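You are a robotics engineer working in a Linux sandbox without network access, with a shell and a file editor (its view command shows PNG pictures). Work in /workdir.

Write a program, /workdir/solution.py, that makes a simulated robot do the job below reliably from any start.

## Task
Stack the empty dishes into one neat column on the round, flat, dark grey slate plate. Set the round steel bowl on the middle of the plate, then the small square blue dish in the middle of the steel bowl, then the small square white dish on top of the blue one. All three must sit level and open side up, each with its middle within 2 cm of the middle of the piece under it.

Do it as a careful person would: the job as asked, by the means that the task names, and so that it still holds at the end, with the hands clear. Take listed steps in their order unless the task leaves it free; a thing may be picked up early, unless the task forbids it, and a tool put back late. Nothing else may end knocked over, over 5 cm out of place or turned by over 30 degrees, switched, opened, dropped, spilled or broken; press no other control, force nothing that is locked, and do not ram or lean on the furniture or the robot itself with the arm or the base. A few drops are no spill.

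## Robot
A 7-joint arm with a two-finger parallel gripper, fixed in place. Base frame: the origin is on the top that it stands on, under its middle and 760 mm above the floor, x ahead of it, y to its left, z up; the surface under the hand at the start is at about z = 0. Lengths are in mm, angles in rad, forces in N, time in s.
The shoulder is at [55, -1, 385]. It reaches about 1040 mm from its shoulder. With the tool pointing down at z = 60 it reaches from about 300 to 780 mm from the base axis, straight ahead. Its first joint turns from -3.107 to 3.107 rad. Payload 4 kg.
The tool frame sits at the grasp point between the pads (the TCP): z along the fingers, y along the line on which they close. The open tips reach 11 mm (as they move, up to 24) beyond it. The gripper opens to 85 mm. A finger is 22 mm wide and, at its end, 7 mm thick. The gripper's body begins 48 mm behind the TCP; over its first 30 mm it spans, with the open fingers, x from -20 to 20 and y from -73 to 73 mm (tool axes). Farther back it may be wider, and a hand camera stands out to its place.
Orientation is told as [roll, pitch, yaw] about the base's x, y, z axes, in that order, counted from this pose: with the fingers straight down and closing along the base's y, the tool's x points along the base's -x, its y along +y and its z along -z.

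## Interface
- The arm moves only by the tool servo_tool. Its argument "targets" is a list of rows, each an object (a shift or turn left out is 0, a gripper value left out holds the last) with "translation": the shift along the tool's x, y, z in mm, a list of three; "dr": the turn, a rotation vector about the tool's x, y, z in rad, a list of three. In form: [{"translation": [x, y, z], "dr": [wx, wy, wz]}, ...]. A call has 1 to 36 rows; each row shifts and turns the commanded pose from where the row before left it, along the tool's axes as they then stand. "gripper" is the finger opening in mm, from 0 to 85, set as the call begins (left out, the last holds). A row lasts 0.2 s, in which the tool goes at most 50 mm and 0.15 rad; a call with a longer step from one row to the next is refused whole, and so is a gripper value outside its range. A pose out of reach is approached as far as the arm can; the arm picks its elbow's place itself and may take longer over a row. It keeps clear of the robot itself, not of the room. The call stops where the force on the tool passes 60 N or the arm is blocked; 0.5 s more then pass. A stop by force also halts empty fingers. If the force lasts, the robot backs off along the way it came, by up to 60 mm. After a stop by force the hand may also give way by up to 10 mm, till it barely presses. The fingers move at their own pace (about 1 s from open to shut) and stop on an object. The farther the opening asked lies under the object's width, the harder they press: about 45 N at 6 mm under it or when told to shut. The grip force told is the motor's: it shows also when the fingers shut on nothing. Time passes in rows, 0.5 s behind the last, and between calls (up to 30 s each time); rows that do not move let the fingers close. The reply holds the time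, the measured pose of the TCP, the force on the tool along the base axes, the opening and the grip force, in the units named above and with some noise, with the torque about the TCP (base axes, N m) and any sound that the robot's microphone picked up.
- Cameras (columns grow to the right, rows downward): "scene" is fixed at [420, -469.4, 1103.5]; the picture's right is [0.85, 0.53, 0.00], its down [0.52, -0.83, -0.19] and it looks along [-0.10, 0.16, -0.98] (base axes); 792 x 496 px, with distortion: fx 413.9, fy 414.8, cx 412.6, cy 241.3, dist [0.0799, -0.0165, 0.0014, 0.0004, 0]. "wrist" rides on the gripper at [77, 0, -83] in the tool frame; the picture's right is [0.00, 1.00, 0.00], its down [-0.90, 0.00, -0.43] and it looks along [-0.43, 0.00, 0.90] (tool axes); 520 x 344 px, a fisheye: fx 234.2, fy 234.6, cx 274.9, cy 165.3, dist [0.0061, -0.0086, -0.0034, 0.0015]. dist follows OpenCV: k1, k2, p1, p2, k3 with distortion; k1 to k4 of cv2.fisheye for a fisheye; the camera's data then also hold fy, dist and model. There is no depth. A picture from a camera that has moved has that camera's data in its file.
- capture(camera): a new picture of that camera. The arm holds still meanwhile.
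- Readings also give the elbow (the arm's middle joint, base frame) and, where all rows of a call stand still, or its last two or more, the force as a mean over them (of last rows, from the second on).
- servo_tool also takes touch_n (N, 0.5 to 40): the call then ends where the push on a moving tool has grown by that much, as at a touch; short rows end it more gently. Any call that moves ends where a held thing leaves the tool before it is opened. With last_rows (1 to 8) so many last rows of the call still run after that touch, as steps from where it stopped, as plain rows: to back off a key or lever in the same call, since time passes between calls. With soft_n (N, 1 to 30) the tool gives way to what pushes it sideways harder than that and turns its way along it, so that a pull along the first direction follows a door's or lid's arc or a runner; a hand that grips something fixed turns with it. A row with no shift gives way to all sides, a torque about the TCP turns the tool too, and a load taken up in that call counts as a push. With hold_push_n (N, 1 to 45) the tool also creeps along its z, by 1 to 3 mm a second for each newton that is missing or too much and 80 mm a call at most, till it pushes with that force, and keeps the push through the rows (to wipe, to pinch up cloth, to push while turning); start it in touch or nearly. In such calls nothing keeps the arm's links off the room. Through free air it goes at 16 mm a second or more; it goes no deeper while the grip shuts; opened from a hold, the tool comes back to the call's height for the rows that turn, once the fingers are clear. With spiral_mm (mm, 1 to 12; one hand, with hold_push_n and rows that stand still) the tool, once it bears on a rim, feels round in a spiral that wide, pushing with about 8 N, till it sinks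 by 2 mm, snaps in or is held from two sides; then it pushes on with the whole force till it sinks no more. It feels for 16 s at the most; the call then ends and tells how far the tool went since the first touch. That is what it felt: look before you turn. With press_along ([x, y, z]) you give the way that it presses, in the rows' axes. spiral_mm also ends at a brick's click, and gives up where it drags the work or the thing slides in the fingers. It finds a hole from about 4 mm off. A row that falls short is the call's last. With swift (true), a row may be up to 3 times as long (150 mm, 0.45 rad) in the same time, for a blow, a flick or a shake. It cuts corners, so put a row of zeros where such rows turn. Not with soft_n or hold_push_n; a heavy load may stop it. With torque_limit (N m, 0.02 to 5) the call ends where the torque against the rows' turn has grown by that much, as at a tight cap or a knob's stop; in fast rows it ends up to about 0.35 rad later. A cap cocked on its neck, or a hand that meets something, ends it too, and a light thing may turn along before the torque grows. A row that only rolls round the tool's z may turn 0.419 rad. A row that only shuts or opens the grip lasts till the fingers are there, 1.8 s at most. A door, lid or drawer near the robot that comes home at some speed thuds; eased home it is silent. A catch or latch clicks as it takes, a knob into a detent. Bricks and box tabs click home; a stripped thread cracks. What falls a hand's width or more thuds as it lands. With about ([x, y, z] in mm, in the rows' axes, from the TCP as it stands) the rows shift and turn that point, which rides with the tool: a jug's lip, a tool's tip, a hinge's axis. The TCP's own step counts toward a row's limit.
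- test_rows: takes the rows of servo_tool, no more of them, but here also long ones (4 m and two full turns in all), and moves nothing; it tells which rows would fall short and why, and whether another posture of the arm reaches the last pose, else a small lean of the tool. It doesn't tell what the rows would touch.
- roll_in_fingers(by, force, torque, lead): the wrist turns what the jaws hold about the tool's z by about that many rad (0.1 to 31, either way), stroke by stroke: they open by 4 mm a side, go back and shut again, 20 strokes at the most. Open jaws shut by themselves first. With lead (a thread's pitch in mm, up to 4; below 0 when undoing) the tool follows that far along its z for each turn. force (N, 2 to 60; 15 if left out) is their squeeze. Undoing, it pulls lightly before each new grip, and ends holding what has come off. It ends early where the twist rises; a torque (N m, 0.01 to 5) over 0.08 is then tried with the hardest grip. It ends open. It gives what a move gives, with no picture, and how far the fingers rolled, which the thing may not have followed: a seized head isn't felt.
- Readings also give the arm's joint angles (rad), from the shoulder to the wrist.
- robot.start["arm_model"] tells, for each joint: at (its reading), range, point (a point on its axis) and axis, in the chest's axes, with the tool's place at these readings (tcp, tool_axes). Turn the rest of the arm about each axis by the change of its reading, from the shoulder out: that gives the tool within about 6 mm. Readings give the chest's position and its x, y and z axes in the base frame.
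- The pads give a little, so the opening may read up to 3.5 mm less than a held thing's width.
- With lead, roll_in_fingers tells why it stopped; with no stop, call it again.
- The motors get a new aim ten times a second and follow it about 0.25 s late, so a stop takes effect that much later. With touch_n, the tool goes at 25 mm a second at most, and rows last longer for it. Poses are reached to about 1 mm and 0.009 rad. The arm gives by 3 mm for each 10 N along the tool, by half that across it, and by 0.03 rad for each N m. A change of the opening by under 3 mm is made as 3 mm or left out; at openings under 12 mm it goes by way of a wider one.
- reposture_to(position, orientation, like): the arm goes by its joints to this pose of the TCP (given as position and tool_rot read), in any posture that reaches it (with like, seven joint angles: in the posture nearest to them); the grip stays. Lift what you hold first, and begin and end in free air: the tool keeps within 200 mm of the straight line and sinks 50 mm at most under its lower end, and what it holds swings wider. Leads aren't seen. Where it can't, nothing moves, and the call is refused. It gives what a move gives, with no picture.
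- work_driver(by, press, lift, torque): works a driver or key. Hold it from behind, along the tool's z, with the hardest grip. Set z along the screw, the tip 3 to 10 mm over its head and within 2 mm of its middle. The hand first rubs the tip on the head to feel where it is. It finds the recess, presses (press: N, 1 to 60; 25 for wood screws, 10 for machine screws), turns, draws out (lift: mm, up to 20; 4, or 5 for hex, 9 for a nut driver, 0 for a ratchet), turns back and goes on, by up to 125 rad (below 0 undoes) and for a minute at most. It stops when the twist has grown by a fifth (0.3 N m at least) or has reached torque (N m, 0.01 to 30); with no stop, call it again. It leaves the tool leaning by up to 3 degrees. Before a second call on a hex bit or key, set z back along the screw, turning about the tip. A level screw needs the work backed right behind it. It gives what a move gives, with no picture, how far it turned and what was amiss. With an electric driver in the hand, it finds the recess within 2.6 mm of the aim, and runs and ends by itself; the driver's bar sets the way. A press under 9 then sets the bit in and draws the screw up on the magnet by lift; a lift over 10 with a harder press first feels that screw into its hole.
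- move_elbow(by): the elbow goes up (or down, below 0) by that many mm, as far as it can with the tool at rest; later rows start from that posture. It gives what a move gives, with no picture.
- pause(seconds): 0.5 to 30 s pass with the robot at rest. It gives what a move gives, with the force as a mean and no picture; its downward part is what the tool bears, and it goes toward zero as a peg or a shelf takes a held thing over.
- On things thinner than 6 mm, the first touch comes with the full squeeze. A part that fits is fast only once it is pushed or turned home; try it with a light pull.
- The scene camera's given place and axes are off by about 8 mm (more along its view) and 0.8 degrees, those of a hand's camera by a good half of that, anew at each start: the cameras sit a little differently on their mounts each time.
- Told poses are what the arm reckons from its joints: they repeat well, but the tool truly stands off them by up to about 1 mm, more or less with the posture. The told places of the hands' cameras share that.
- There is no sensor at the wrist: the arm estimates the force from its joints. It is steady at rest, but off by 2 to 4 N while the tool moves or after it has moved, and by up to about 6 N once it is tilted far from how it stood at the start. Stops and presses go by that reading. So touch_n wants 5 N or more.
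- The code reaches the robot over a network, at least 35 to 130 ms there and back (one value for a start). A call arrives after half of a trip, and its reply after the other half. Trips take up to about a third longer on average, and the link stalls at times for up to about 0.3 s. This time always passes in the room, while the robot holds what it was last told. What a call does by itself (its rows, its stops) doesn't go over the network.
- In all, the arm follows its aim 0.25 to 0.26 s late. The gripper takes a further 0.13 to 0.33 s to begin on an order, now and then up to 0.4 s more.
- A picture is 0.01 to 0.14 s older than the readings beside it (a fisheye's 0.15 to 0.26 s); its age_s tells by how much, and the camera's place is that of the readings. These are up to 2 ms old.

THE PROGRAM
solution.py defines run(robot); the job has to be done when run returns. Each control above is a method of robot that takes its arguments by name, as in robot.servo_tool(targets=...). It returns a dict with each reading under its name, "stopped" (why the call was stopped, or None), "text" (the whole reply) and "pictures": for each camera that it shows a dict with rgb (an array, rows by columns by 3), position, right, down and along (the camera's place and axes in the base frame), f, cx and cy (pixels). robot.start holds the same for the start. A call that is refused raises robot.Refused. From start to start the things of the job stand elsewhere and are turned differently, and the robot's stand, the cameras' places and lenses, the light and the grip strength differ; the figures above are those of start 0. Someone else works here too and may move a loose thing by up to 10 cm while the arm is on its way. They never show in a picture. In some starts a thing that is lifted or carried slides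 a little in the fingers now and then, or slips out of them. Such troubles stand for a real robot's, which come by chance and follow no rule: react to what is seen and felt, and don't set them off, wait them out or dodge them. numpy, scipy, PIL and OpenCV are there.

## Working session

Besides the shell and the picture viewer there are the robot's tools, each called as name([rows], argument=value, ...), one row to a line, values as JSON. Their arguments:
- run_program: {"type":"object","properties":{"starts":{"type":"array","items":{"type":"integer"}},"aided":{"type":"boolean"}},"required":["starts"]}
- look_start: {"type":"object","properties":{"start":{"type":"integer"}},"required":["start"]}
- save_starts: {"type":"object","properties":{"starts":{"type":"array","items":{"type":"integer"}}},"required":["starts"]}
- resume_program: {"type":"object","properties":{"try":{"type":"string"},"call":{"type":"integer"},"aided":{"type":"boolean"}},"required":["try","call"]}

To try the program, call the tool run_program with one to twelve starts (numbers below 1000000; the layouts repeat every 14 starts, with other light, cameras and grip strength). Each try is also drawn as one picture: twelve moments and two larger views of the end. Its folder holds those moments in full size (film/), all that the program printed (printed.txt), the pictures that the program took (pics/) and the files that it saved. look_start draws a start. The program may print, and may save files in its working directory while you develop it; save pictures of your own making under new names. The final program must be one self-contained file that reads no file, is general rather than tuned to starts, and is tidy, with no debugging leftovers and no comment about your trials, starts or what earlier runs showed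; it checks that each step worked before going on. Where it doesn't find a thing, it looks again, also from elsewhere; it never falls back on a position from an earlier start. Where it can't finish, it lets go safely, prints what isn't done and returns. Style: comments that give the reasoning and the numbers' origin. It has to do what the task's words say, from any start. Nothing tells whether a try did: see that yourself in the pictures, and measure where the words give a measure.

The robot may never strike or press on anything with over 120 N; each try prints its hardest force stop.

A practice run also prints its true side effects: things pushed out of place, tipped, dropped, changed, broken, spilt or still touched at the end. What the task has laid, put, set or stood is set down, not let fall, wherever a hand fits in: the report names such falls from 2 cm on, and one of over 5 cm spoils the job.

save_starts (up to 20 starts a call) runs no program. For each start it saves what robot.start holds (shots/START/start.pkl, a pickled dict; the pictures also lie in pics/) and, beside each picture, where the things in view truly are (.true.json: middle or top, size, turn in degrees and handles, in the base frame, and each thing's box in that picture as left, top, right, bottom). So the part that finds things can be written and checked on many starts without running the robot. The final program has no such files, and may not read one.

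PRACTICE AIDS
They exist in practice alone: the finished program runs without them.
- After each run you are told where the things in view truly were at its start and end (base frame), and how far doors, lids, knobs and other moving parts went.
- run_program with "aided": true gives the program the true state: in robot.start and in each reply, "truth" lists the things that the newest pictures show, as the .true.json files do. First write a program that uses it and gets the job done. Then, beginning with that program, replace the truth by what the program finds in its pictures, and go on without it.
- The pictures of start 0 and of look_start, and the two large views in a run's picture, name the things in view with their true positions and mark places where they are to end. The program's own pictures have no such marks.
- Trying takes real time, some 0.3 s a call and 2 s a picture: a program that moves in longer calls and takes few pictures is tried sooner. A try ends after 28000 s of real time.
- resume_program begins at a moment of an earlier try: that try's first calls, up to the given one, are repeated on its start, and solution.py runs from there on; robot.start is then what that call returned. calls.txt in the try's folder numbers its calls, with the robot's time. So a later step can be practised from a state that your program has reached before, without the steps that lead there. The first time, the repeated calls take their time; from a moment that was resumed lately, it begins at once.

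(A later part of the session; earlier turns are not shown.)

View /tmp/m0.png

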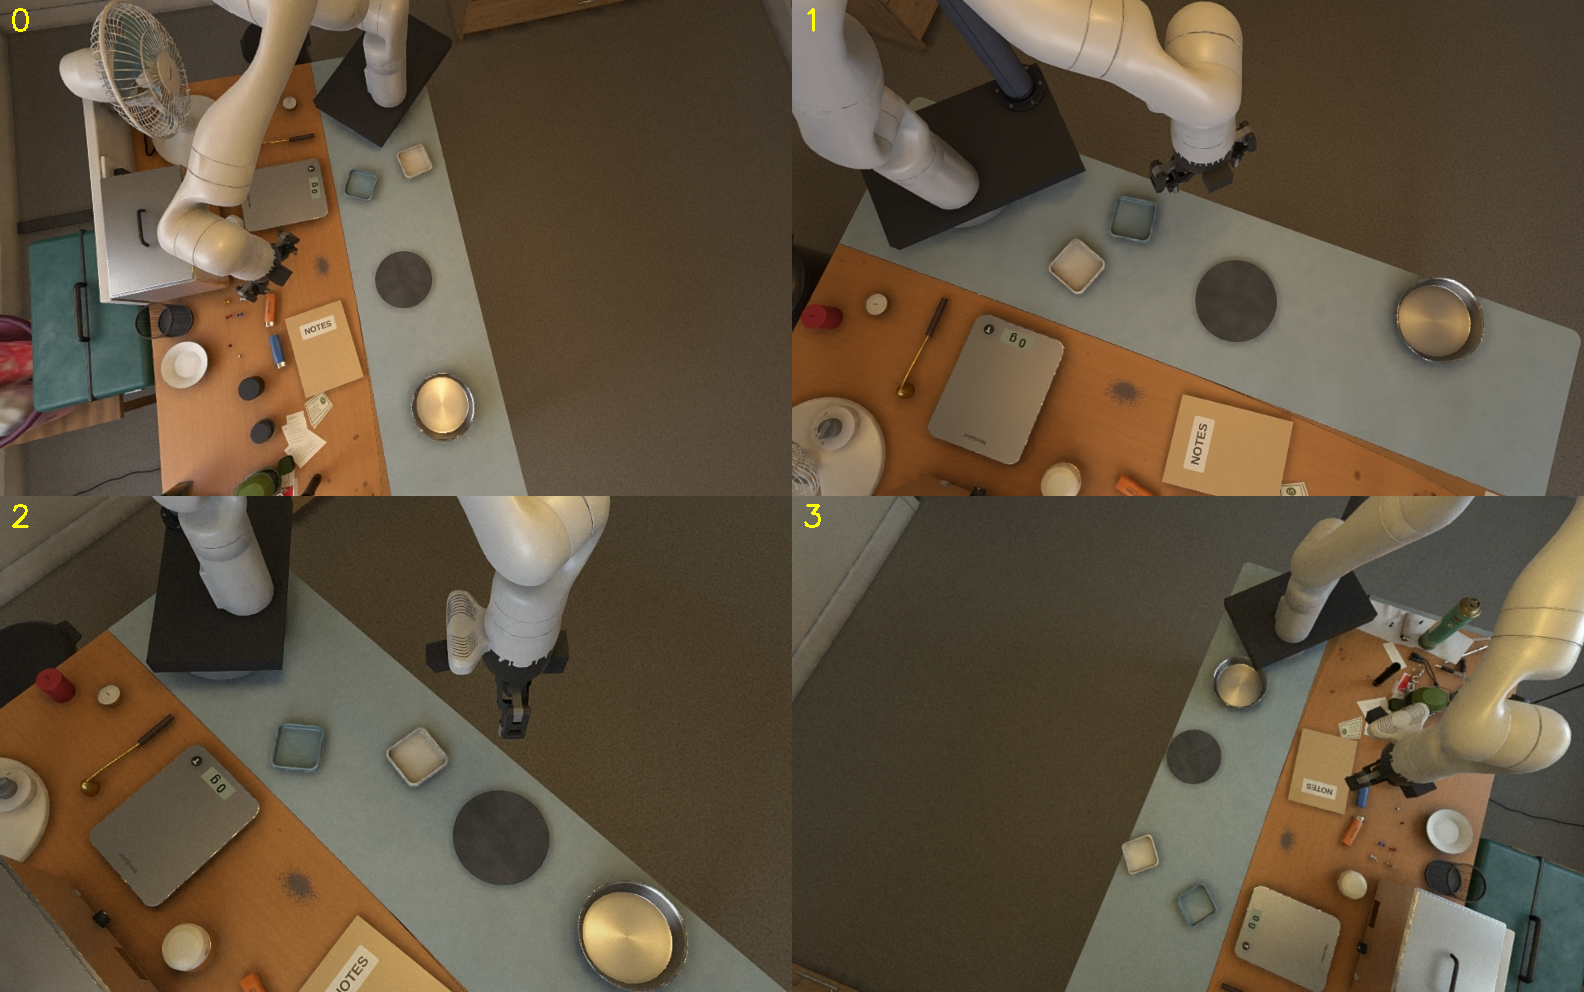

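View /tmp/m1.png

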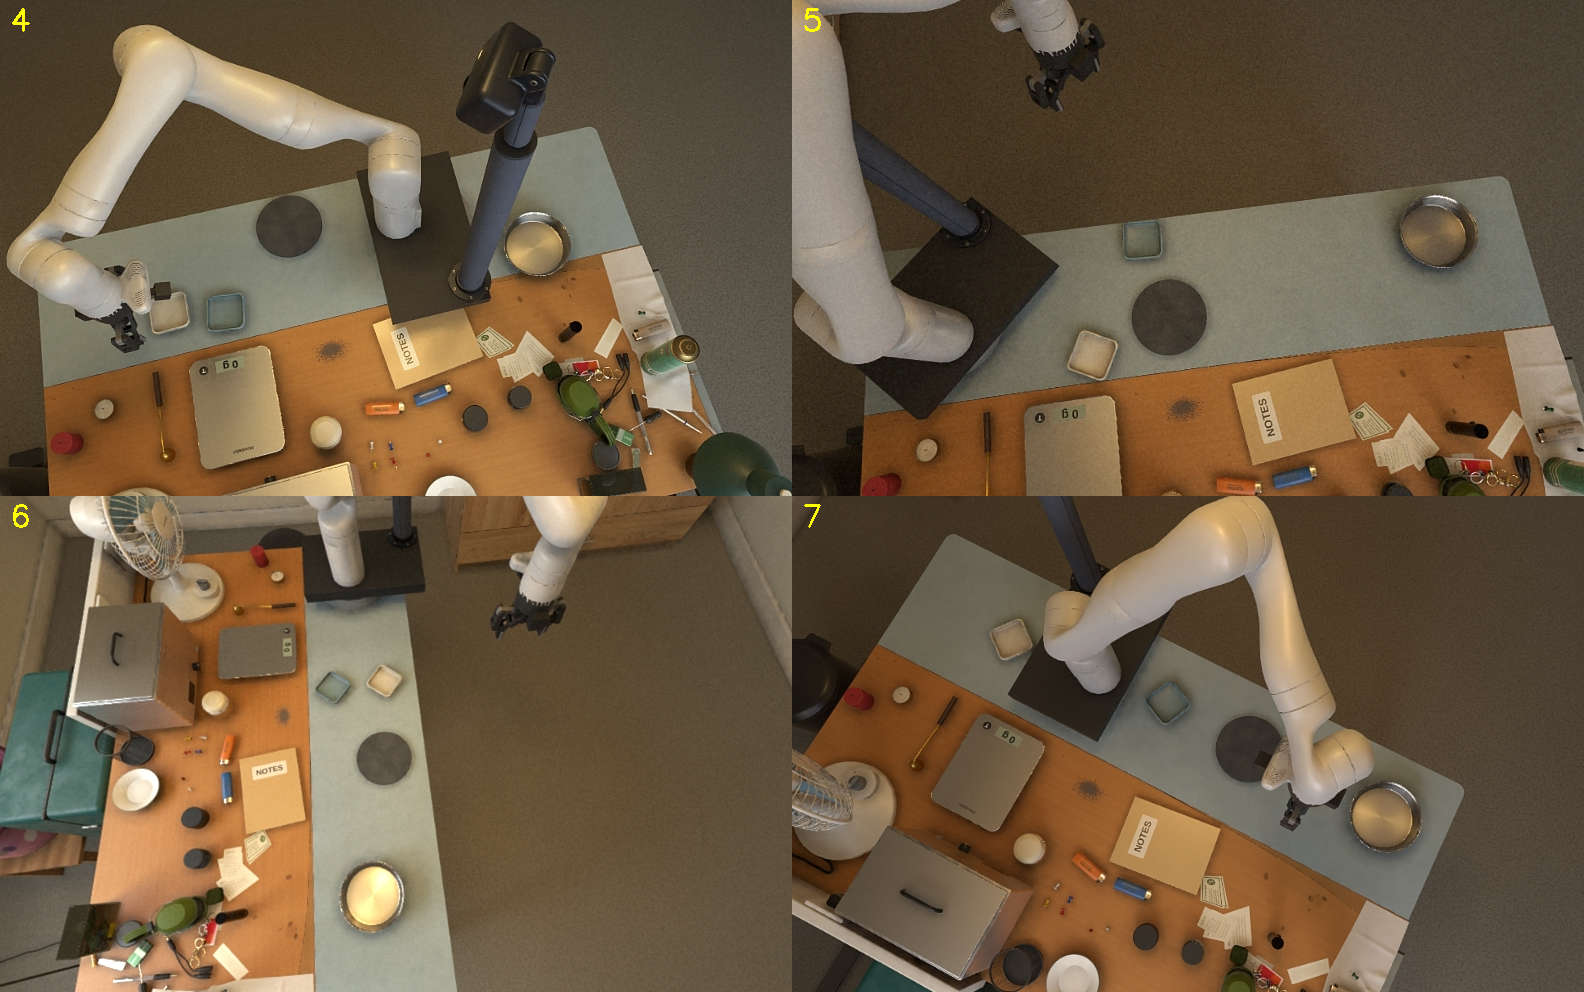

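View /tmp/m2.png

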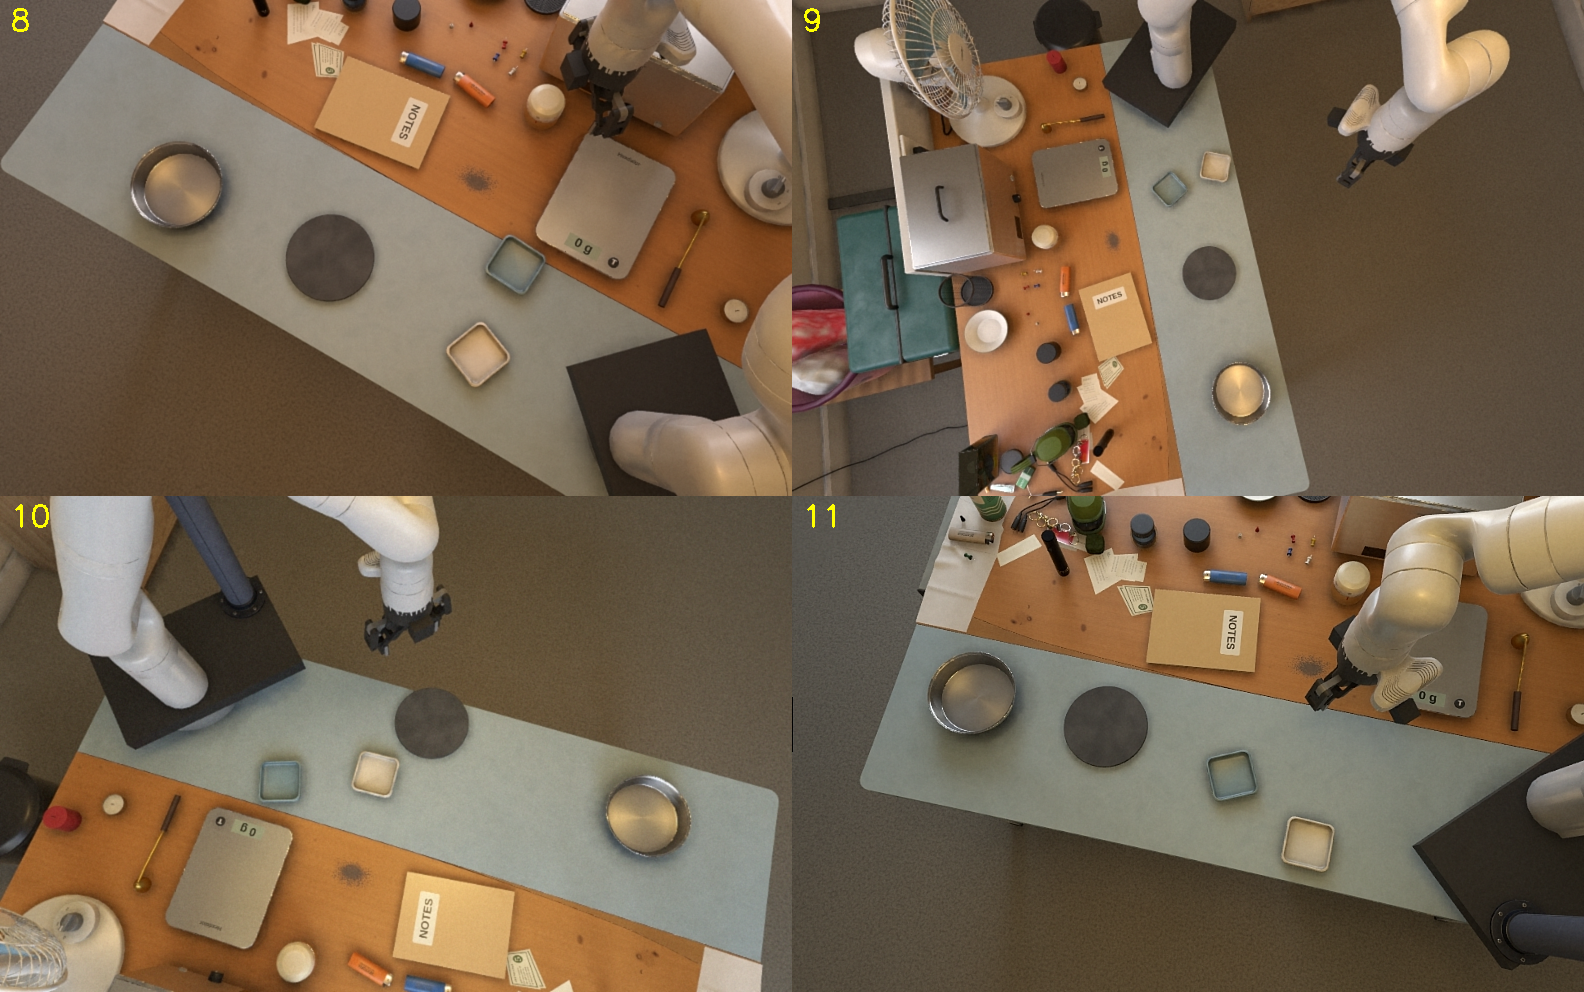

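View /tmp/m3.png

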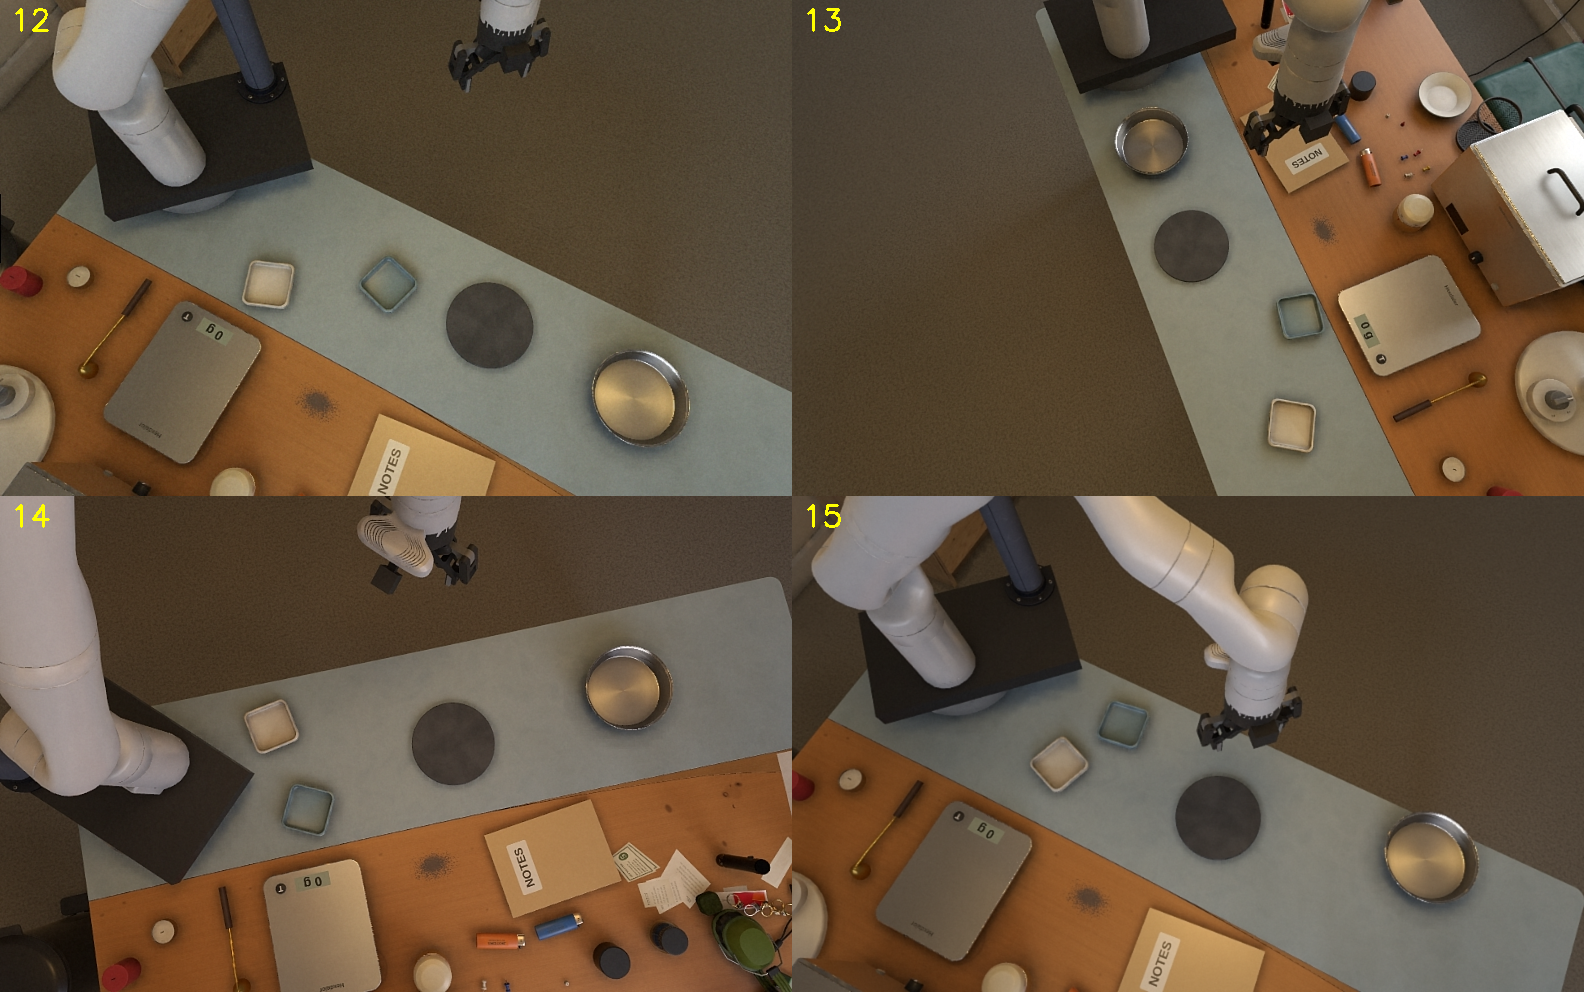

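```bash
mkdir -p /workdir/dev; cd /workdir/dev; cat > common.py <<'EOF'
import numpy as np, cv2, pickle, json
def load(s): return pickle.load(open(f'/workdir/shots/{s}/start.pkl','rb'))
def truth(s,cam='scene'):
    t=json.load(open(f'/workdir/shots/{s}/pics/000_{cam}.true.json'))
    return t['things']
NAMES={'steel parts dish':'bowl','slate candle plate':'plate','nozzle dish':'blue','pin dish':'white'}
def jobtruth(s):
    return {NAMES[x['name']]:x for x in truth(s) if x['name'] in NAMES}
def project(p,P):
    P=np.asarray(P,float)
    d=P-np.asarray(p['position'])
    x=d@np.asarray(p['right']);y=d@np.asarray(p['down']);z=d@np.asarray(p['along'])
    k=p['dist']
    if p['model']=='fisheye':
        r=np.hypot(x,y);th=np.arctan2(r,z);t2=th*th
        s=th*(1+t2*(k[0]+t2*(k[1]+t2*(k[2]+t2*k[3]))))/np.maximum(r,1e-9)
        u,v=x*s,y*s
    else:
        x=x/z;y=y/z;r2=x*x+y*y;g=1+r2*(k[0]+r2*(k[1]+r2*k[4]))
        u=x*g+2*k[2]*x*y+k[3]*(r2+2*x*x);v=y*g+k[2]*(r2+2*y*y)+2*k[3]*x*y
    return np.stack([p['cx']+p['f']*u,p['cy']+p['fy']*v],-1)
def ortho(p,c,half,z,res=1.0):
    g=np.arange(-half,half,res)
    X,Y=np.meshgrid(c[0]+g,c[1]-g)
    uv=project(p,np.stack([X,Y,np.full_like(X,z)],-1)).astype(np.float32)
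    return cv2.remap(p['rgb'],uv[...,0],uv[...,1],cv2.INTER_CUBIC)
EOF
python3 -c "
from common import *
ims=[]
for s in [1,4,5,6,7,12,18,15]:
    p=load(s)['pictures']['scene']
    im=ortho(p,(0,0),300,100,1.5)[:,:,::-1].copy()
    im=np.clip(im.astype(float)*1.6,0,255).astype(np.uint8)
    for v in range(-300,301,100):
        k=int((v+300)/1.5)
        cv2.line(im,(k,0),(k,400),(0,255,0),1);cv2.line(im,(0,k),(400,k),(0,255,0),1)
    cv2.putText(im,str(s),(10,30),0,1,(0,255,255),2)
    ims.append(im)
cv2.imwrite('/tmp/a.png',np.vstack([np.hstack(ims[:4]),np.hstack(ims[4:])]))
for x in truth(4)+truth(0)+truth(7)+truth(3):
    if x.get('foot_top_z',[0,0])[1]>50: print(x)
"
```

```text
{'name': 'votive candle', 'centre': [800.0, 280.0, 29.0], 'size': [42.0, 42.0, 57.0], 'yaw': 0.0, 'tilt': 0, 'foot_top_z': [0.0, 57.0], 'box': [50, 431, 84, 455]}
{'name': 'desk fan', 'centre': [701.0, 505.0, 200.0], 'size': [268.0, 220.0, 399.0], 'yaw': -8.0, 'tilt': 0, 'foot_top_z': [0.0, 399.0], 'handles': [[700.0, 500.0, 138.0]], 'box': [103, 487, 177, 503]}
{'name': 'bath lid', 'centre': [-168.0, -606.0, 196.0], 'size': [262.0, 168.0, 31.0], 'yaw': 135.0, 'tilt': 0, 'foot_top_z': [180.0, 211.0], 'handles': [[-168.0, -606.0, 206.0]], 'box': [100, 164, 194, 296]}
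{'name': 'torch tail cap', 'centre': [635.0, -317.0, 112.0], 'size': [24.0, 24.0, 16.0], 'yaw': 90.0, 'tilt': 0, 'foot_top_z': [104.0, 120.0], 'box': [478, 440, 492, 454]}
{'name': 'pocket torch', 'centre': [635.0, -317.0, 52.0], 'size': [23.0, 23.0, 104.0], 'yaw': 90.0, 'tilt': 0, 'foot_top_z': [0.0, 104.0], 'box': [475, 436, 485, 448]}
{'name': 'torch tail cap', 'centre': [270.0, 178.0, 112.0], 'size': [24.0, 24.0, 16.0], 'yaw': -135.0, 'tilt': 0, 'foot_top_z': [104.0, 120.0], 'box': [596, 166, 609, 177]}
```

View /tmp/a.png

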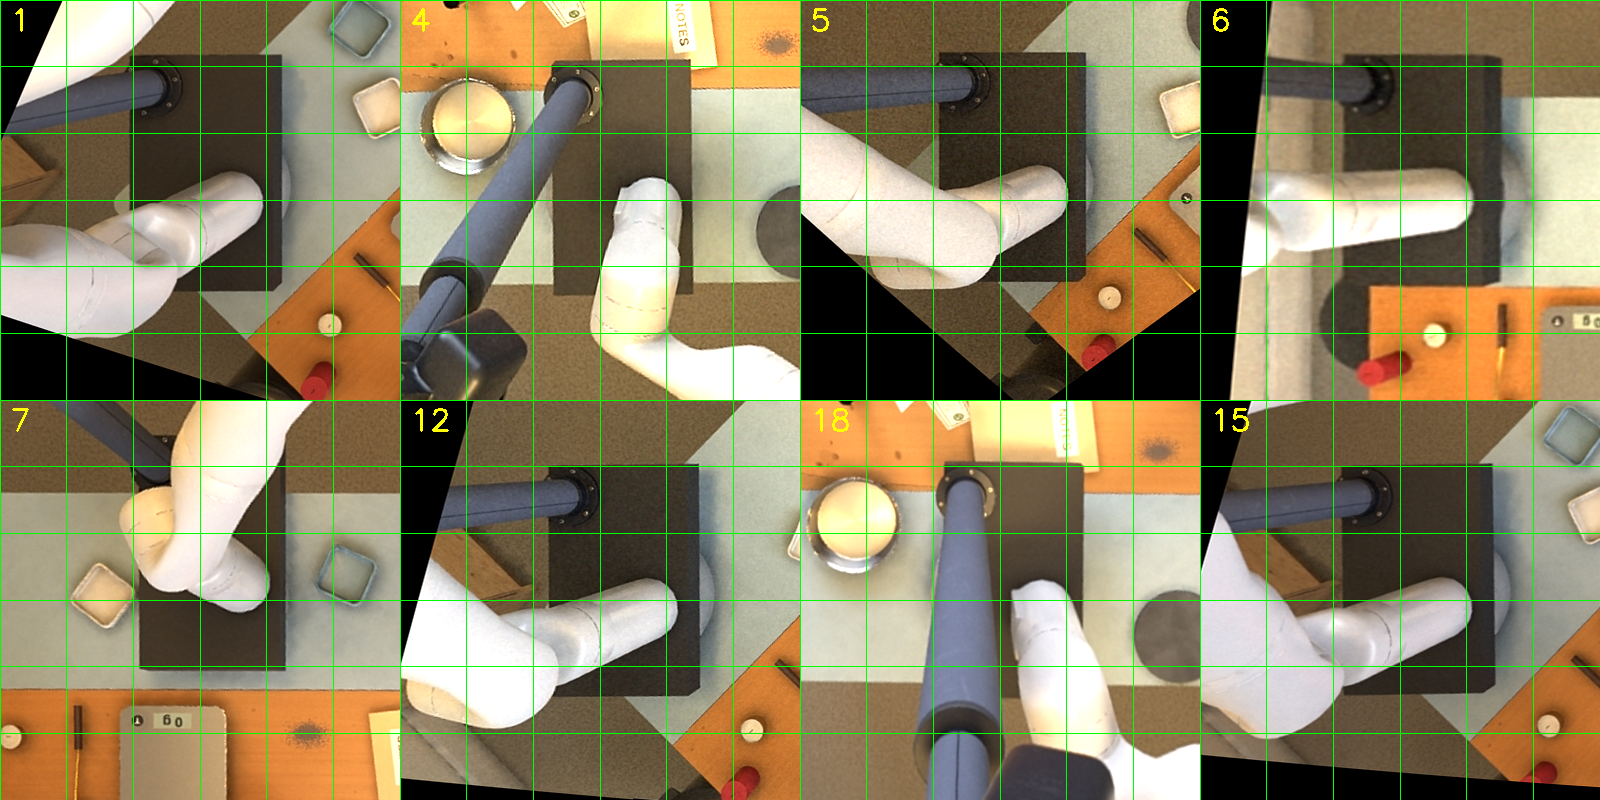

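look_start(start=18)

```text
time_s: 0.0
position: [477.3, 260.4, 328.3]
tool_rot: [0.0, -0.002, 0.0]
wrist_force: [0.0, 0.0, 0.0]
torque: [0.0, 0.0, 0.0]
finger_gap: 85.1
grasp_force: 0.1
joint angles: [0.276, 0.541, -0.454, 1.445, 0.244, 1.211, 2.381]
elbow: [268.0, 53.0, 747.0]
chest position: [0.1, 0.0, 384.9]
chest axes: [[1.0, 0.0, 0.0], [0.0, 1.0, 0.0], [0.0, 0.0, 1.0]]
pictures: runs/002_start18/pics/000_scene.png, runs/002_start18/pics/000_wrist.png
```

View /workdir/runs/002_start18/pics/000_scene.png

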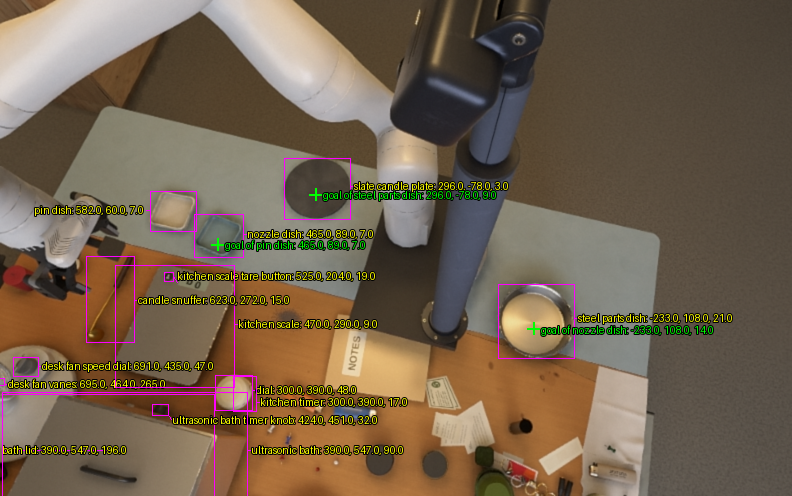

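```bash
cd /workdir/dev; ls ../runs ../runs/*; python3 -c "
from common import *
ims=[]
for s in [2,8,12,14,17,13]:
    p=load(s)['pictures']['scene'];t=jobtruth(s);row=[]
    for n in ['bowl','plate','blue','white']:
        b=t[n]['box'];c=((b[0]+b[2])/2,(b[1]+b[3])/2);w=int((b[2]-b[0])*1.2)
        im=cv2.getRectSubPix(p['rgb'],(w,w),c)
        row.append(cv2.resize(im,(260,260),interpolation=cv2.INTER_CUBIC)[:,:,::-1])
    ims.append(np.vstack(row))
cv2.imwrite('/tmp/a.png',np.hstack(ims))
"
```

```text
../runs:
002_start18

../runs/002_start18:
pics
```

View /tmp/a.png

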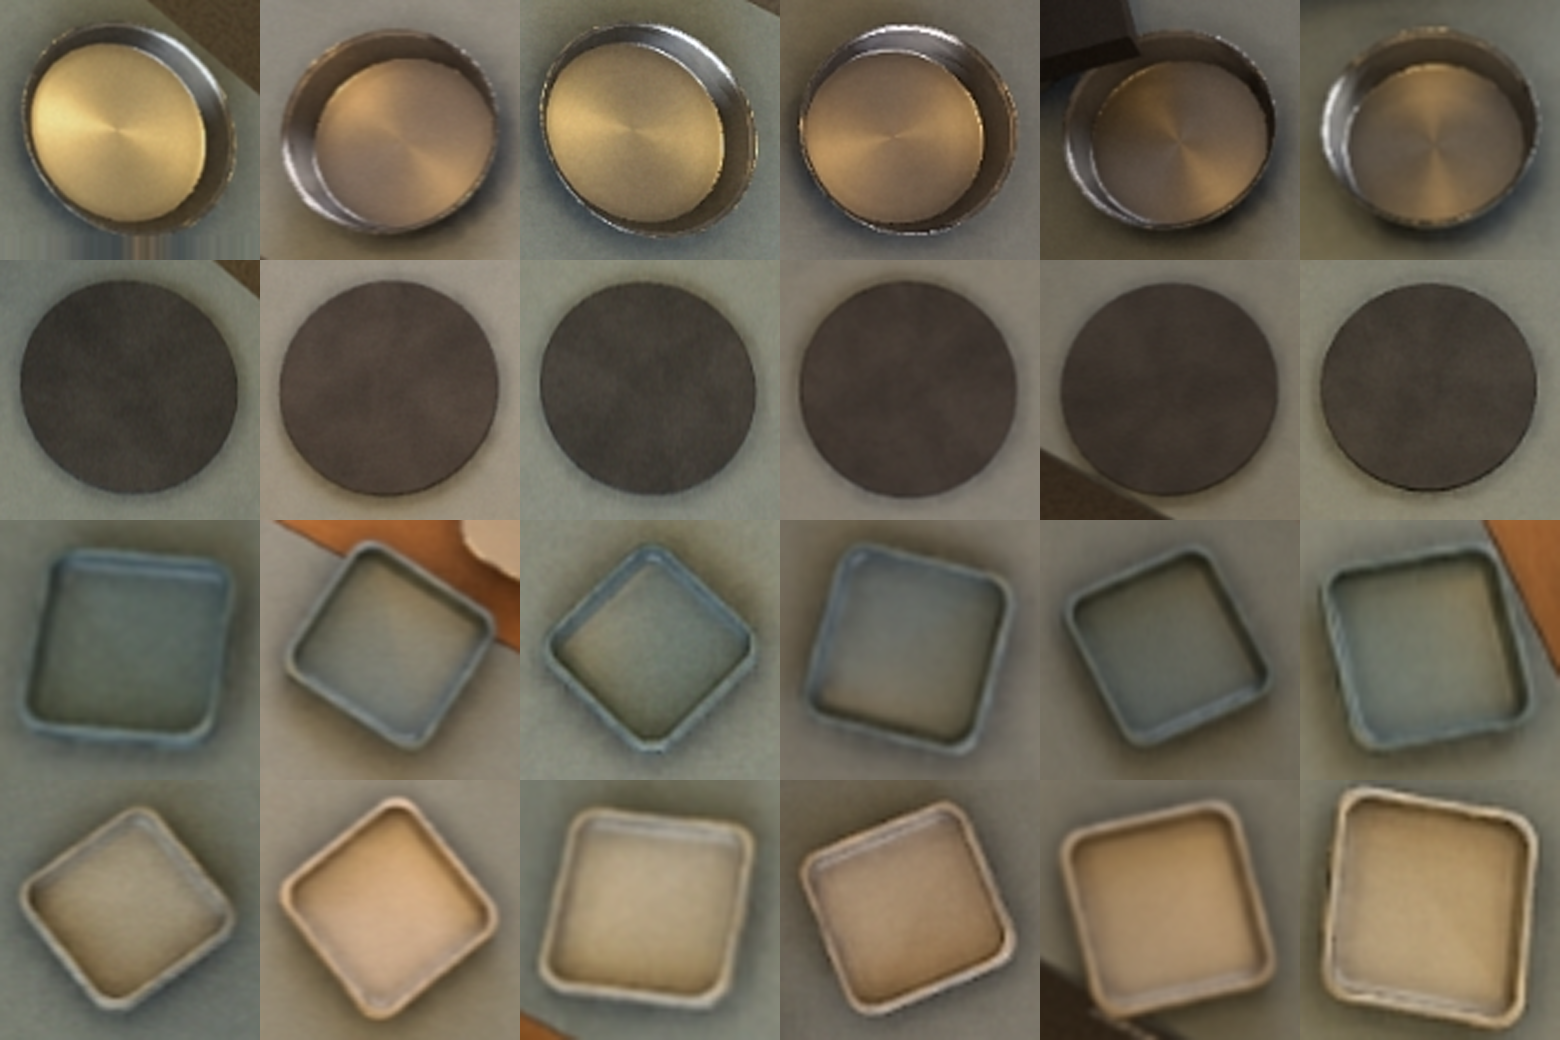

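```bash
cd /workdir/dev; cat > xlib.py <<'EOF'
import numpy as np, cv2, pickle, time
from scipy.spatial.transform import Rotation as Rot
np.set_printoptions(precision=3,suppress=True,linewidth=160)
R0=np.diag([-1.,1,-1])
def rmat(rpy): return Rot.from_euler('xyz',rpy).as_matrix()@R0
def rpy_of(R): return Rot.from_matrix(R@R0).as_euler('xyz')
def rv(v): return Rot.from_rotvec(v).as_matrix()
def Rz(a): return rv([0,0,a])
NAMES={'steel parts dish':'bowl','slate candle plate':'plate','nozzle dish':'blue','pin dish':'white'}
def tr(r):
    t=r.get('truth')
    if isinstance(t,dict): t=t.get('things',t)
    return {NAMES[x['name']]:x for x in (t or []) if x['name'] in NAMES}
class X:
    def __init__(s,robot):
        s.r=robot;s.upd(robot.start);s.n=0
    def upd(s,r):
        s.last=r;s.p=np.array(r['position']);s.R=rmat(r['tool_rot']);s.q=np.array(r['joint angles']);return r
    def show(s,tag=''):
        r=s.last
        print(tag,'t',r['time_s'],'p',r['position'],'rot',r['tool_rot'],'F',r['wrist_force'],'T',r['torque'],'gap',r['finger_gap'],r['grasp_force'],'q',r['joint angles'],'stop',r['stopped'],list(r.get('pictures',{})))
    def rows(s,poses,step=40,ang=0.12):
        p,R=s.p,s.R;out=[]
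        for p1,R1 in poses:
            p1=np.array(p1,float)
            w=Rot.from_matrix(R.T@R1).as_rotvec();d=p1-p
            n=int(max(1,np.ceil(np.linalg.norm(d)/step),np.ceil(np.linalg.norm(w)/ang)))
            for i in range(n):
                out.append({'translation':(R.T@d/n).tolist(),'dr':(w/n).tolist()});R=R@rv(w/n)
            p=p1
        return out
    def go(s,p,R=None,step=40,ang=0.12,**k):
        rows=s.rows([(p,s.R if R is None else R)],step,ang)
        for i in range(0,len(rows),36):
            s.upd(s.r.servo_tool(targets=rows[i:i+36],**k))
            if s.last['stopped']: break
        return s.last
    def grip(s,g):
        return s.upd(s.r.servo_tool(targets=[{'translation':[0,0,0],'dr':[0,0,0]}],gripper=g))
    def cap(s,c,name=None):
        r=s.r.capture(camera=c);s.upd(r)
        s.n+=1
        pickle.dump(r,open(f'cap_{s.n:02d}_{name or c}.pkl','wb'))
        return r
    def truth(s,tag=''):
        for k,v in tr(s.last).items(): print('   ',tag,k,v['centre'],'yaw',v['yaw'],'tilt',v['tilt'],v['foot_top_z'])
EOF
cat > e1.py <<'EOF'
def run(robot):
    x=X(robot);x.show('start');print(robot.start.keys());print(str(robot.start.get('truth'))[:300])
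    T=tr(robot.start)
    print(robot.test_rows(targets=x.rows([([900,600,50],R0)],step=2000,ang=3)))
    print(robot.test_rows(targets=x.rows([([210,30,20],R0)],step=2000,ang=3)))
    print(robot.test_rows(targets=x.rows([([350,200,120],R0)],step=2000,ang=3)))
    b=np.array(T['blue']['centre']);a=np.radians(T['blue']['yaw'])
    a=(a-0.8+np.pi/4)%(np.pi/2)-np.pi/4+0.8
    R=Rz(a)@R0
    t=time.time()
    r=x.go([b[0],b[1],150],R);x.show('above');print(r['text'],r.keys(),time.time()-t)
    r=x.cap('wrist');print(r['text'],r.keys());x.truth()
    x.go([b[0],b[1],60],R,gripper=0);x.show('low')
    x.cap('wrist')
    x.go([b[0],b[1],35],R);x.show('low')
    r=x.go([b[0],b[1],5],R,step=3,touch_n=6);x.show('floor touch');print(r['text'])
    x.go([b[0],b[1],60],R);x.show('up')
    c=b+Rz(a)@np.array([100,0,0])
    x.go([c[0],c[1],60],R);x.go([c[0],c[1],35],R)
    r=x.go([c[0],c[1],5],R,step=3,touch_n=6);x.show('table touch')
    x.go([c[0],c[1],60],R)
    c=b+Rz(a)@np.array([0,38,0])
    x.go([c[0],c[1],60],R,gripper=30);x.show()
    x.cap('wrist')
    x.go([c[0],c[1],28],R,step=10);x.show()
    x.cap('wrist');x.truth()
    x.grip(0);x.show('shut')
    x.cap('wrist');x.truth()
    x.go([c[0],c[1],60],R,step=10);x.show('lifted')
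    x.cap('wrist');x.truth()
    x.upd(robot.pause(seconds=1));x.show('pause')
    x.cap('scene')
    x.go([c[0],c[1],33],R,step=10)
    x.go([c[0],c[1],20],R,step=2,touch_n=6);x.show('set')
    x.grip(30);x.show();x.go([c[0],c[1],120],R)
    x.cap('wrist');x.truth()
    # low side view
    R2=Rz(a)@rv([0,0,np.pi])@rv([0,np.radians(30),0])@R0
    x.go([b[0],b[1],200],R,gripper=85)
    x.cap('scene')
EOF
cat xlib.py e1.py > ../solution.py
```

```text
(no output)
```

run_program(starts=[1], aided=true)

```text
start 1: the program crashed; ended at 2 s after 5 calls; force stops 0; side effects: none; picture: runs/003_start1/film.png
truly, at the start (base frame, mm): steel parts dish middle [622.0, 675.0, 21.0], turned 80.0 degrees; slate candle plate middle [442.0, 367.0, 3.0], turned 21.0 degrees; nozzle dish middle [223.0, 257.0, 7.0], turned -36.0 degrees; parts dish top [622.0, 675.0, 14.0], turned 80.0 degrees; pin dish middle [262.0, 127.0, 7.0], turned -65.0 degrees
truly, at the end (base frame, mm): steel parts dish middle [622.0, 675.0, 21.0], turned 80.0 degrees; slate candle plate middle [442.0, 367.0, 3.0], turned 21.0 degrees; nozzle dish middle [223.0, 257.0, 7.0], turned -36.0 degrees; parts dish top [622.0, 675.0, 14.0], turned 80.0 degrees; pin dish middle [262.0, 127.0, 7.0], turned -65.0 degrees; kitchen scale tare button middle [303.0, -56.0, 19.0], slid to -0.0 (shut 0.0, open 2.0); kitchen scale middle [403.0, -78.0, 9.0], turned -135.0 degrees
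truly, parts that move: kitchen scale tare button slides from 0 (shut) to 2 (open) mm: -0 at the start, -0 to -0 on the way, -0 at the end
h', 'top': [622.0, 675.0, 14.0], 'size': [94.0, 94.0], 'yaw': 80.0}, {'name': 'pin dish', 'centre': [262.0, 127.0, 7.0], 'size': [80.0, 80.0, 14.0], 'yaw': -65.0, 'tilt': 0, 'foot_top_z': [0.0, 14.0]}], 'pictures': {}}
{'stopped': None, 'text': 'every row is in reach', 'every row is in reach': '', 'truth': [{'name': 'steel parts dish', 'centre': [622.0, 675.0, 21.0], 'size': [150.0, 146.0, 42.0], 'yaw': 80.0, 'tilt': 0, 'foot_top_z': [0.0, 42.0]}, {'name': 'slate candle plate', 'centre': [442.0, 367.0, 3.0], 'size': [150.0, 150.0, 6.0], 'yaw': 21.0, 'tilt': 0, 'foot_top_z': [0.0, 6.0]}, {'name': 'nozzle dish', 'centre': [223.0, 257.0, 7.0], 'size': [80.0, 80.0, 14.0], 'yaw': -36.0, 'tilt': 0, 'foot_top_z': [0.0, 14.0]}, {'name': 'parts dish', 'top': [622.0, 675.0, 14.0], 'size': [94.0, 94.0], 'yaw': 80.0}, {'name': 'pin dish', 'centre': [262.0, 127.0, 7.0], 'size': [80.0, 80.0, 14.0], 'yaw': -65.0, 'tilt': 0, 'foot_top_z': [0.0, 14.0]}], 'pictures': {}}
above t 2.4 p [223.0, 257.3, 150.1] rot [0.002, 0.002, 0.944] F [-0.4, -0.1, -0.4] T [-0.13, 0.12, 0.12] gap 85.3 0.1 q [0.785, 0.517, -0.284, 2.297, 0.387, 0.372, 2.691] stop None []
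time_s: 2.4
position: [223.0, 257.3, 150.1]
tool_rot: [0.002, 0.002, 0.944]
wrist_force: [-0.4, -0.1, -0.4]
torque: [-0.13, 0.12, 0.12]
finger_gap: 85.3
grasp_force: 0.1
joint angles: [0.785, 0.517, -0.284, 2.297, 0.387, 0.372, 2.691]
elbow: [210.1, 142.0, 752.0]
joints allow a turn about the tool's z of: [6.283, -1.222]
chest position: [-0.0, -0.1, 384.9]
chest axes: [[1.0, 0.0, 0.0], [0.0, 1.0, 0.0], [0.0, 0.0, 1.0]] dict_keys(['stopped', 'text', 'time_s', 'position', 'tool_rot', 'wrist_force', 'torque', 'finger_gap', 'grasp_force', 'joint angles', 'elbow', "joints allow a turn about the tool's z of", 'chest position', 'chest axes', 'truth', 'pictures']) 2.3478989601135254
Traceback (most recent call last):
  File "solution.py", line 58, in run
    r=x.cap('wrist');print(r['text'],r.keys());x.truth()
  File "solution.py", line 41, in cap
    r=s.r.capture(camera=c);s.upd(r)
                            ~~~~~^^^
  File "solution.py", line 18, in upd
    s.last=r;s.p=np.array(r['position']);s.R=rmat(r['tool_rot']);s.q=np.array(r['joint angles']);return r
                          ~^^^^^^^^^^^^
KeyError: 'position'
```

```bash
cd /workdir/dev; python3 - <<'EOF'
s=open('xlib.py').read()
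s=s.replace("r=s.r.capture(camera=c);s.upd(r)","r=s.r.capture(camera=c);s.last={**s.last,**r};r=s.last")
open('xlib.py','w').write(s)
s=open('e1.py').read()
s=s.replace("ang=3)))","ang=3))['text'])")
open('e1.py','w').write(s)
EOF
cat xlib.py e1.py > ../solution.py; head -c 1500 ../runs/003_start1/printed.txt; ls ../runs/003_start1 ../runs/003_start1/*
```

```text
start t 0.0 p [277.8, 375.8, 298.4] rot [0.0, 0.0, 0.0] F [0.0, 0.0, 0.0] T [0.0, 0.0, 0.0] gap 85.3 0.0 q [0.93, 0.414, -0.157, 1.709, 0.073, 1.025, 2.03] stop None ['scene', 'wrist']
dict_keys(['stopped', 'text', 'time_s', 'position', 'tool_rot', 'wrist_force', 'torque', 'finger_gap', 'grasp_force', 'joint angles', 'elbow', 'chest position', 'chest axes', 'truth', 'pictures', 'arm_model'])
[{'name': 'steel parts dish', 'centre': [622.0, 675.0, 21.0], 'size': [150.0, 146.0, 42.0], 'yaw': 80.0, 'tilt': 0, 'foot_top_z': [0.0, 42.0]}, {'name': 'slate candle plate', 'centre': [442.0, 367.0, 3.0], 'size': [150.0, 150.0, 6.0], 'yaw': 21.0, 'tilt': 0, 'foot_top_z': [0.0, 6.0]}, {'name': 'nozz
{'stopped': None, 'text': 'would fall short: row 1 (row 1: joint 4 at its end (1 is at the shoulder); short by 341.0 mm and 0.0 rad; no clear posture reaches the last pose from here)', 'would fall short': 'row 1 (row 1: joint 4 at its end (1 is at the shoulder); short by 341.0 mm and 0.0 rad; no clear posture reaches the last pose from here)', 'truth': [{'name': 'steel parts dish', 'centre': [622.0, 675.0, 21.0], 'size': [150.0, 146.0, 42.0], 'yaw': 80.0, 'tilt': 0, 'foot_top_z': [0.0, 42.0]}, {'name': 'slate candle plate', 'centre': [442.0, 367.0, 3.0], 'size': [150.0, 150.0, 6.0], 'yaw': 21.0, 'tilt': 0, 'foot_top_z': [0.0, 6.0]}, {'name': 'nozzle dish', 'centre': [223.0, 257.0, 7.0], 'size': [80.0, 80.0, 14.0], 'yaw': -36.0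, 'tilt': 0, 'foot_top_z': [0.0, 14.0]}, {'name': 'parts dish', 'top../runs/003_start1/calls.txt
../runs/003_start1/film.png
../runs/003_start1/printed.txt
../runs/003_start1/solution.py

../runs/003_start1:
calls.txt
film
film.png
pics
printed.txt
solution.py

../runs/003_start1/film:
00_0s.png
01_0s.png
02_0s.png
03_0s.png
04_0s.png
05_0s.png
06_2s.png
07_2s.png
08_2s.png
09_2s.png
10_2s.png
11_2s.png

../runs/003_start1/pics:
000_scene.json
000_scene.png
000_wrist.json
000_wrist.png
005_wrist.json
005_wrist.png
```

run_program(starts=[1], aided=true)

```text
start 1: the program ran to its end; ended at 26 s after 31 calls; force stops 0; side effects: none; picture: runs/004_start1/film.png
truly, at the start (base frame, mm): steel parts dish middle [622.0, 675.0, 21.0], turned 80.0 degrees; slate candle plate middle [442.0, 367.0, 3.0], turned 21.0 degrees; nozzle dish middle [223.0, 257.0, 7.0], turned -36.0 degrees; parts dish top [622.0, 675.0, 14.0], turned 80.0 degrees; pin dish middle [262.0, 127.0, 7.0], turned -65.0 degrees
truly, at the end (base frame, mm): steel parts dish middle [622.0, 675.0, 21.0], turned 80.0 degrees; slate candle plate middle [442.0, 367.0, 3.0], turned 21.0 degrees; nozzle dish middle [223.0, 257.0, 7.0], turned -36.0 degrees; parts dish top [622.0, 675.0, 14.0], turned 80.0 degrees; pin dish middle [262.0, 127.0, 7.0], turned -65.0 degrees; kitchen scale tare button middle [303.0, -56.0, 19.0], slid to -0.0 (shut 0.0, open 2.0); kitchen scale middle [403.0, -78.0, 9.0], turned -135.0 degrees
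truly, parts that move: kitchen scale tare button slides from 0 (shut) to 2 (open) mm: -0 at the start, -0 to -0 on the way, -0 at the end
n row 7: the force on the tool changed by as much as was asked; the commanded pose now lies on the row's line, as far along as the tool got []
 t 13.0 p [192.5, 278.8, 60.5] rot [-0.005, -0.003, 0.944] F [-0.8, -1.1, -0.2] T [0.19, 0.08, 0.07] gap 30.0 0.1 q [1.108, 0.78, -0.028, 2.323, 0.607, 0.044, 2.351] stop None []
 t 14.4 p [192.1, 279.6, 27.7] rot [0.003, 0.003, 0.944] F [-1.6, -0.8, 2.0] T [0.16, -0.14, 0.13] gap 30.0 0.2 q [1.15, 0.885, 0.038, 2.307, 0.616, -0.058, 2.344] stop None []
     bowl [622.0, 675.0, 21.0] yaw 80.0 tilt 0 [0.0, 42.0]
     plate [442.0, 367.0, 3.0] yaw 21.0 tilt 0 [0.0, 6.0]
     blue [223.0, 257.0, 7.0] yaw -36.0 tilt 0 [0.0, 14.0]
     white [262.0, 127.0, 7.0] yaw -65.0 tilt 0 [0.0, 14.0]
shut t 16.0 p [192.4, 279.9, 28.1] rot [0.003, 0.002, 0.944] F [-0.7, 0.5, 3.4] T [0.01, -0.03, 0.05] gap 4.0 32.8 q [1.15, 0.883, 0.038, 2.307, 0.616, -0.058, 2.344] stop None []
     bowl [622.0, 675.0, 21.0] yaw 80.0 tilt 0 [0.0, 42.0]
     plate [442.0, 367.0, 3.0] yaw 21.0 tilt 0 [0.0, 6.0]
     blue [223.0, 257.0, 7.0] yaw -36.0 tilt 0 [0.0, 14.0]
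     white [262.0, 127.0, 7.0] yaw -65.0 tilt 0 [0.0, 14.0]
lifted t 17.4 p [191.9, 278.8, 59.3] rot [0.003, 0.003, 0.944] F [-0.3, -2.2, -1.6] T [0.22, 0.08, -0.27] gap 4.0 32.2 q [1.086, 0.787, -0.047, 2.318, 0.628, 0.049, 2.339] stop None []
     bowl [622.0, 675.0, 21.0] yaw 80.0 tilt 0 [0.0, 42.0]
     plate [442.0, 367.0, 3.0] yaw 21.0 tilt 0 [0.0, 6.0]
     blue [223.0, 256.0, 38.0] yaw -36.0 tilt 0 [31.0, 45.0]
     white [262.0, 127.0, 7.0] yaw -65.0 tilt 0 [0.0, 14.0]
pause t 19.0 p [191.9, 278.8, 59.1] rot [0.003, 0.003, 0.944] F [-0.4, -2.4, -1.4] T [0.24, 0.08, -0.26] gap 4.0 32.9 q [1.086, 0.787, -0.047, 2.318, 0.628, 0.049, 2.339] stop None []
set t 21.7 p [192.3, 279.4, 28.1] rot [-0.003, 0.002, 0.944] F [-0.1, -1.2, 1.4] T [0.14, -0.01, 0.12] gap 4.0 33.1 q [1.164, 0.883, 0.049, 2.307, 0.63, -0.056, 2.323] stop stopped in row 5: the force on the tool changed by as much as was asked; the commanded pose now lies on the row's line, as far along as the tool got []
 t 23.0 p [192.2, 279.3, 28.0] rot [-0.003, -0.007, 0.944] F [-1.2, -2.0, -0.4] T [0.25, -0.19, 0.12] gap 30.0 0.0 q [1.176, 0.883, 0.065, 2.316, 0.627, -0.079, 2.323] stop None []
     bowl [622.0, 675.0, 21.0] yaw 80.0 tilt 0 [0.0, 42.0]
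     plate [442.0, 367.0, 3.0] yaw 21.0 tilt 0 [0.0, 6.0]
     blue [223.0, 257.0, 7.0] yaw -36.0 tilt 0 [0.0, 14.0]
     white [262.0, 127.0, 7.0] yaw -65.0 tilt 0 [0.0, 14.0]
```

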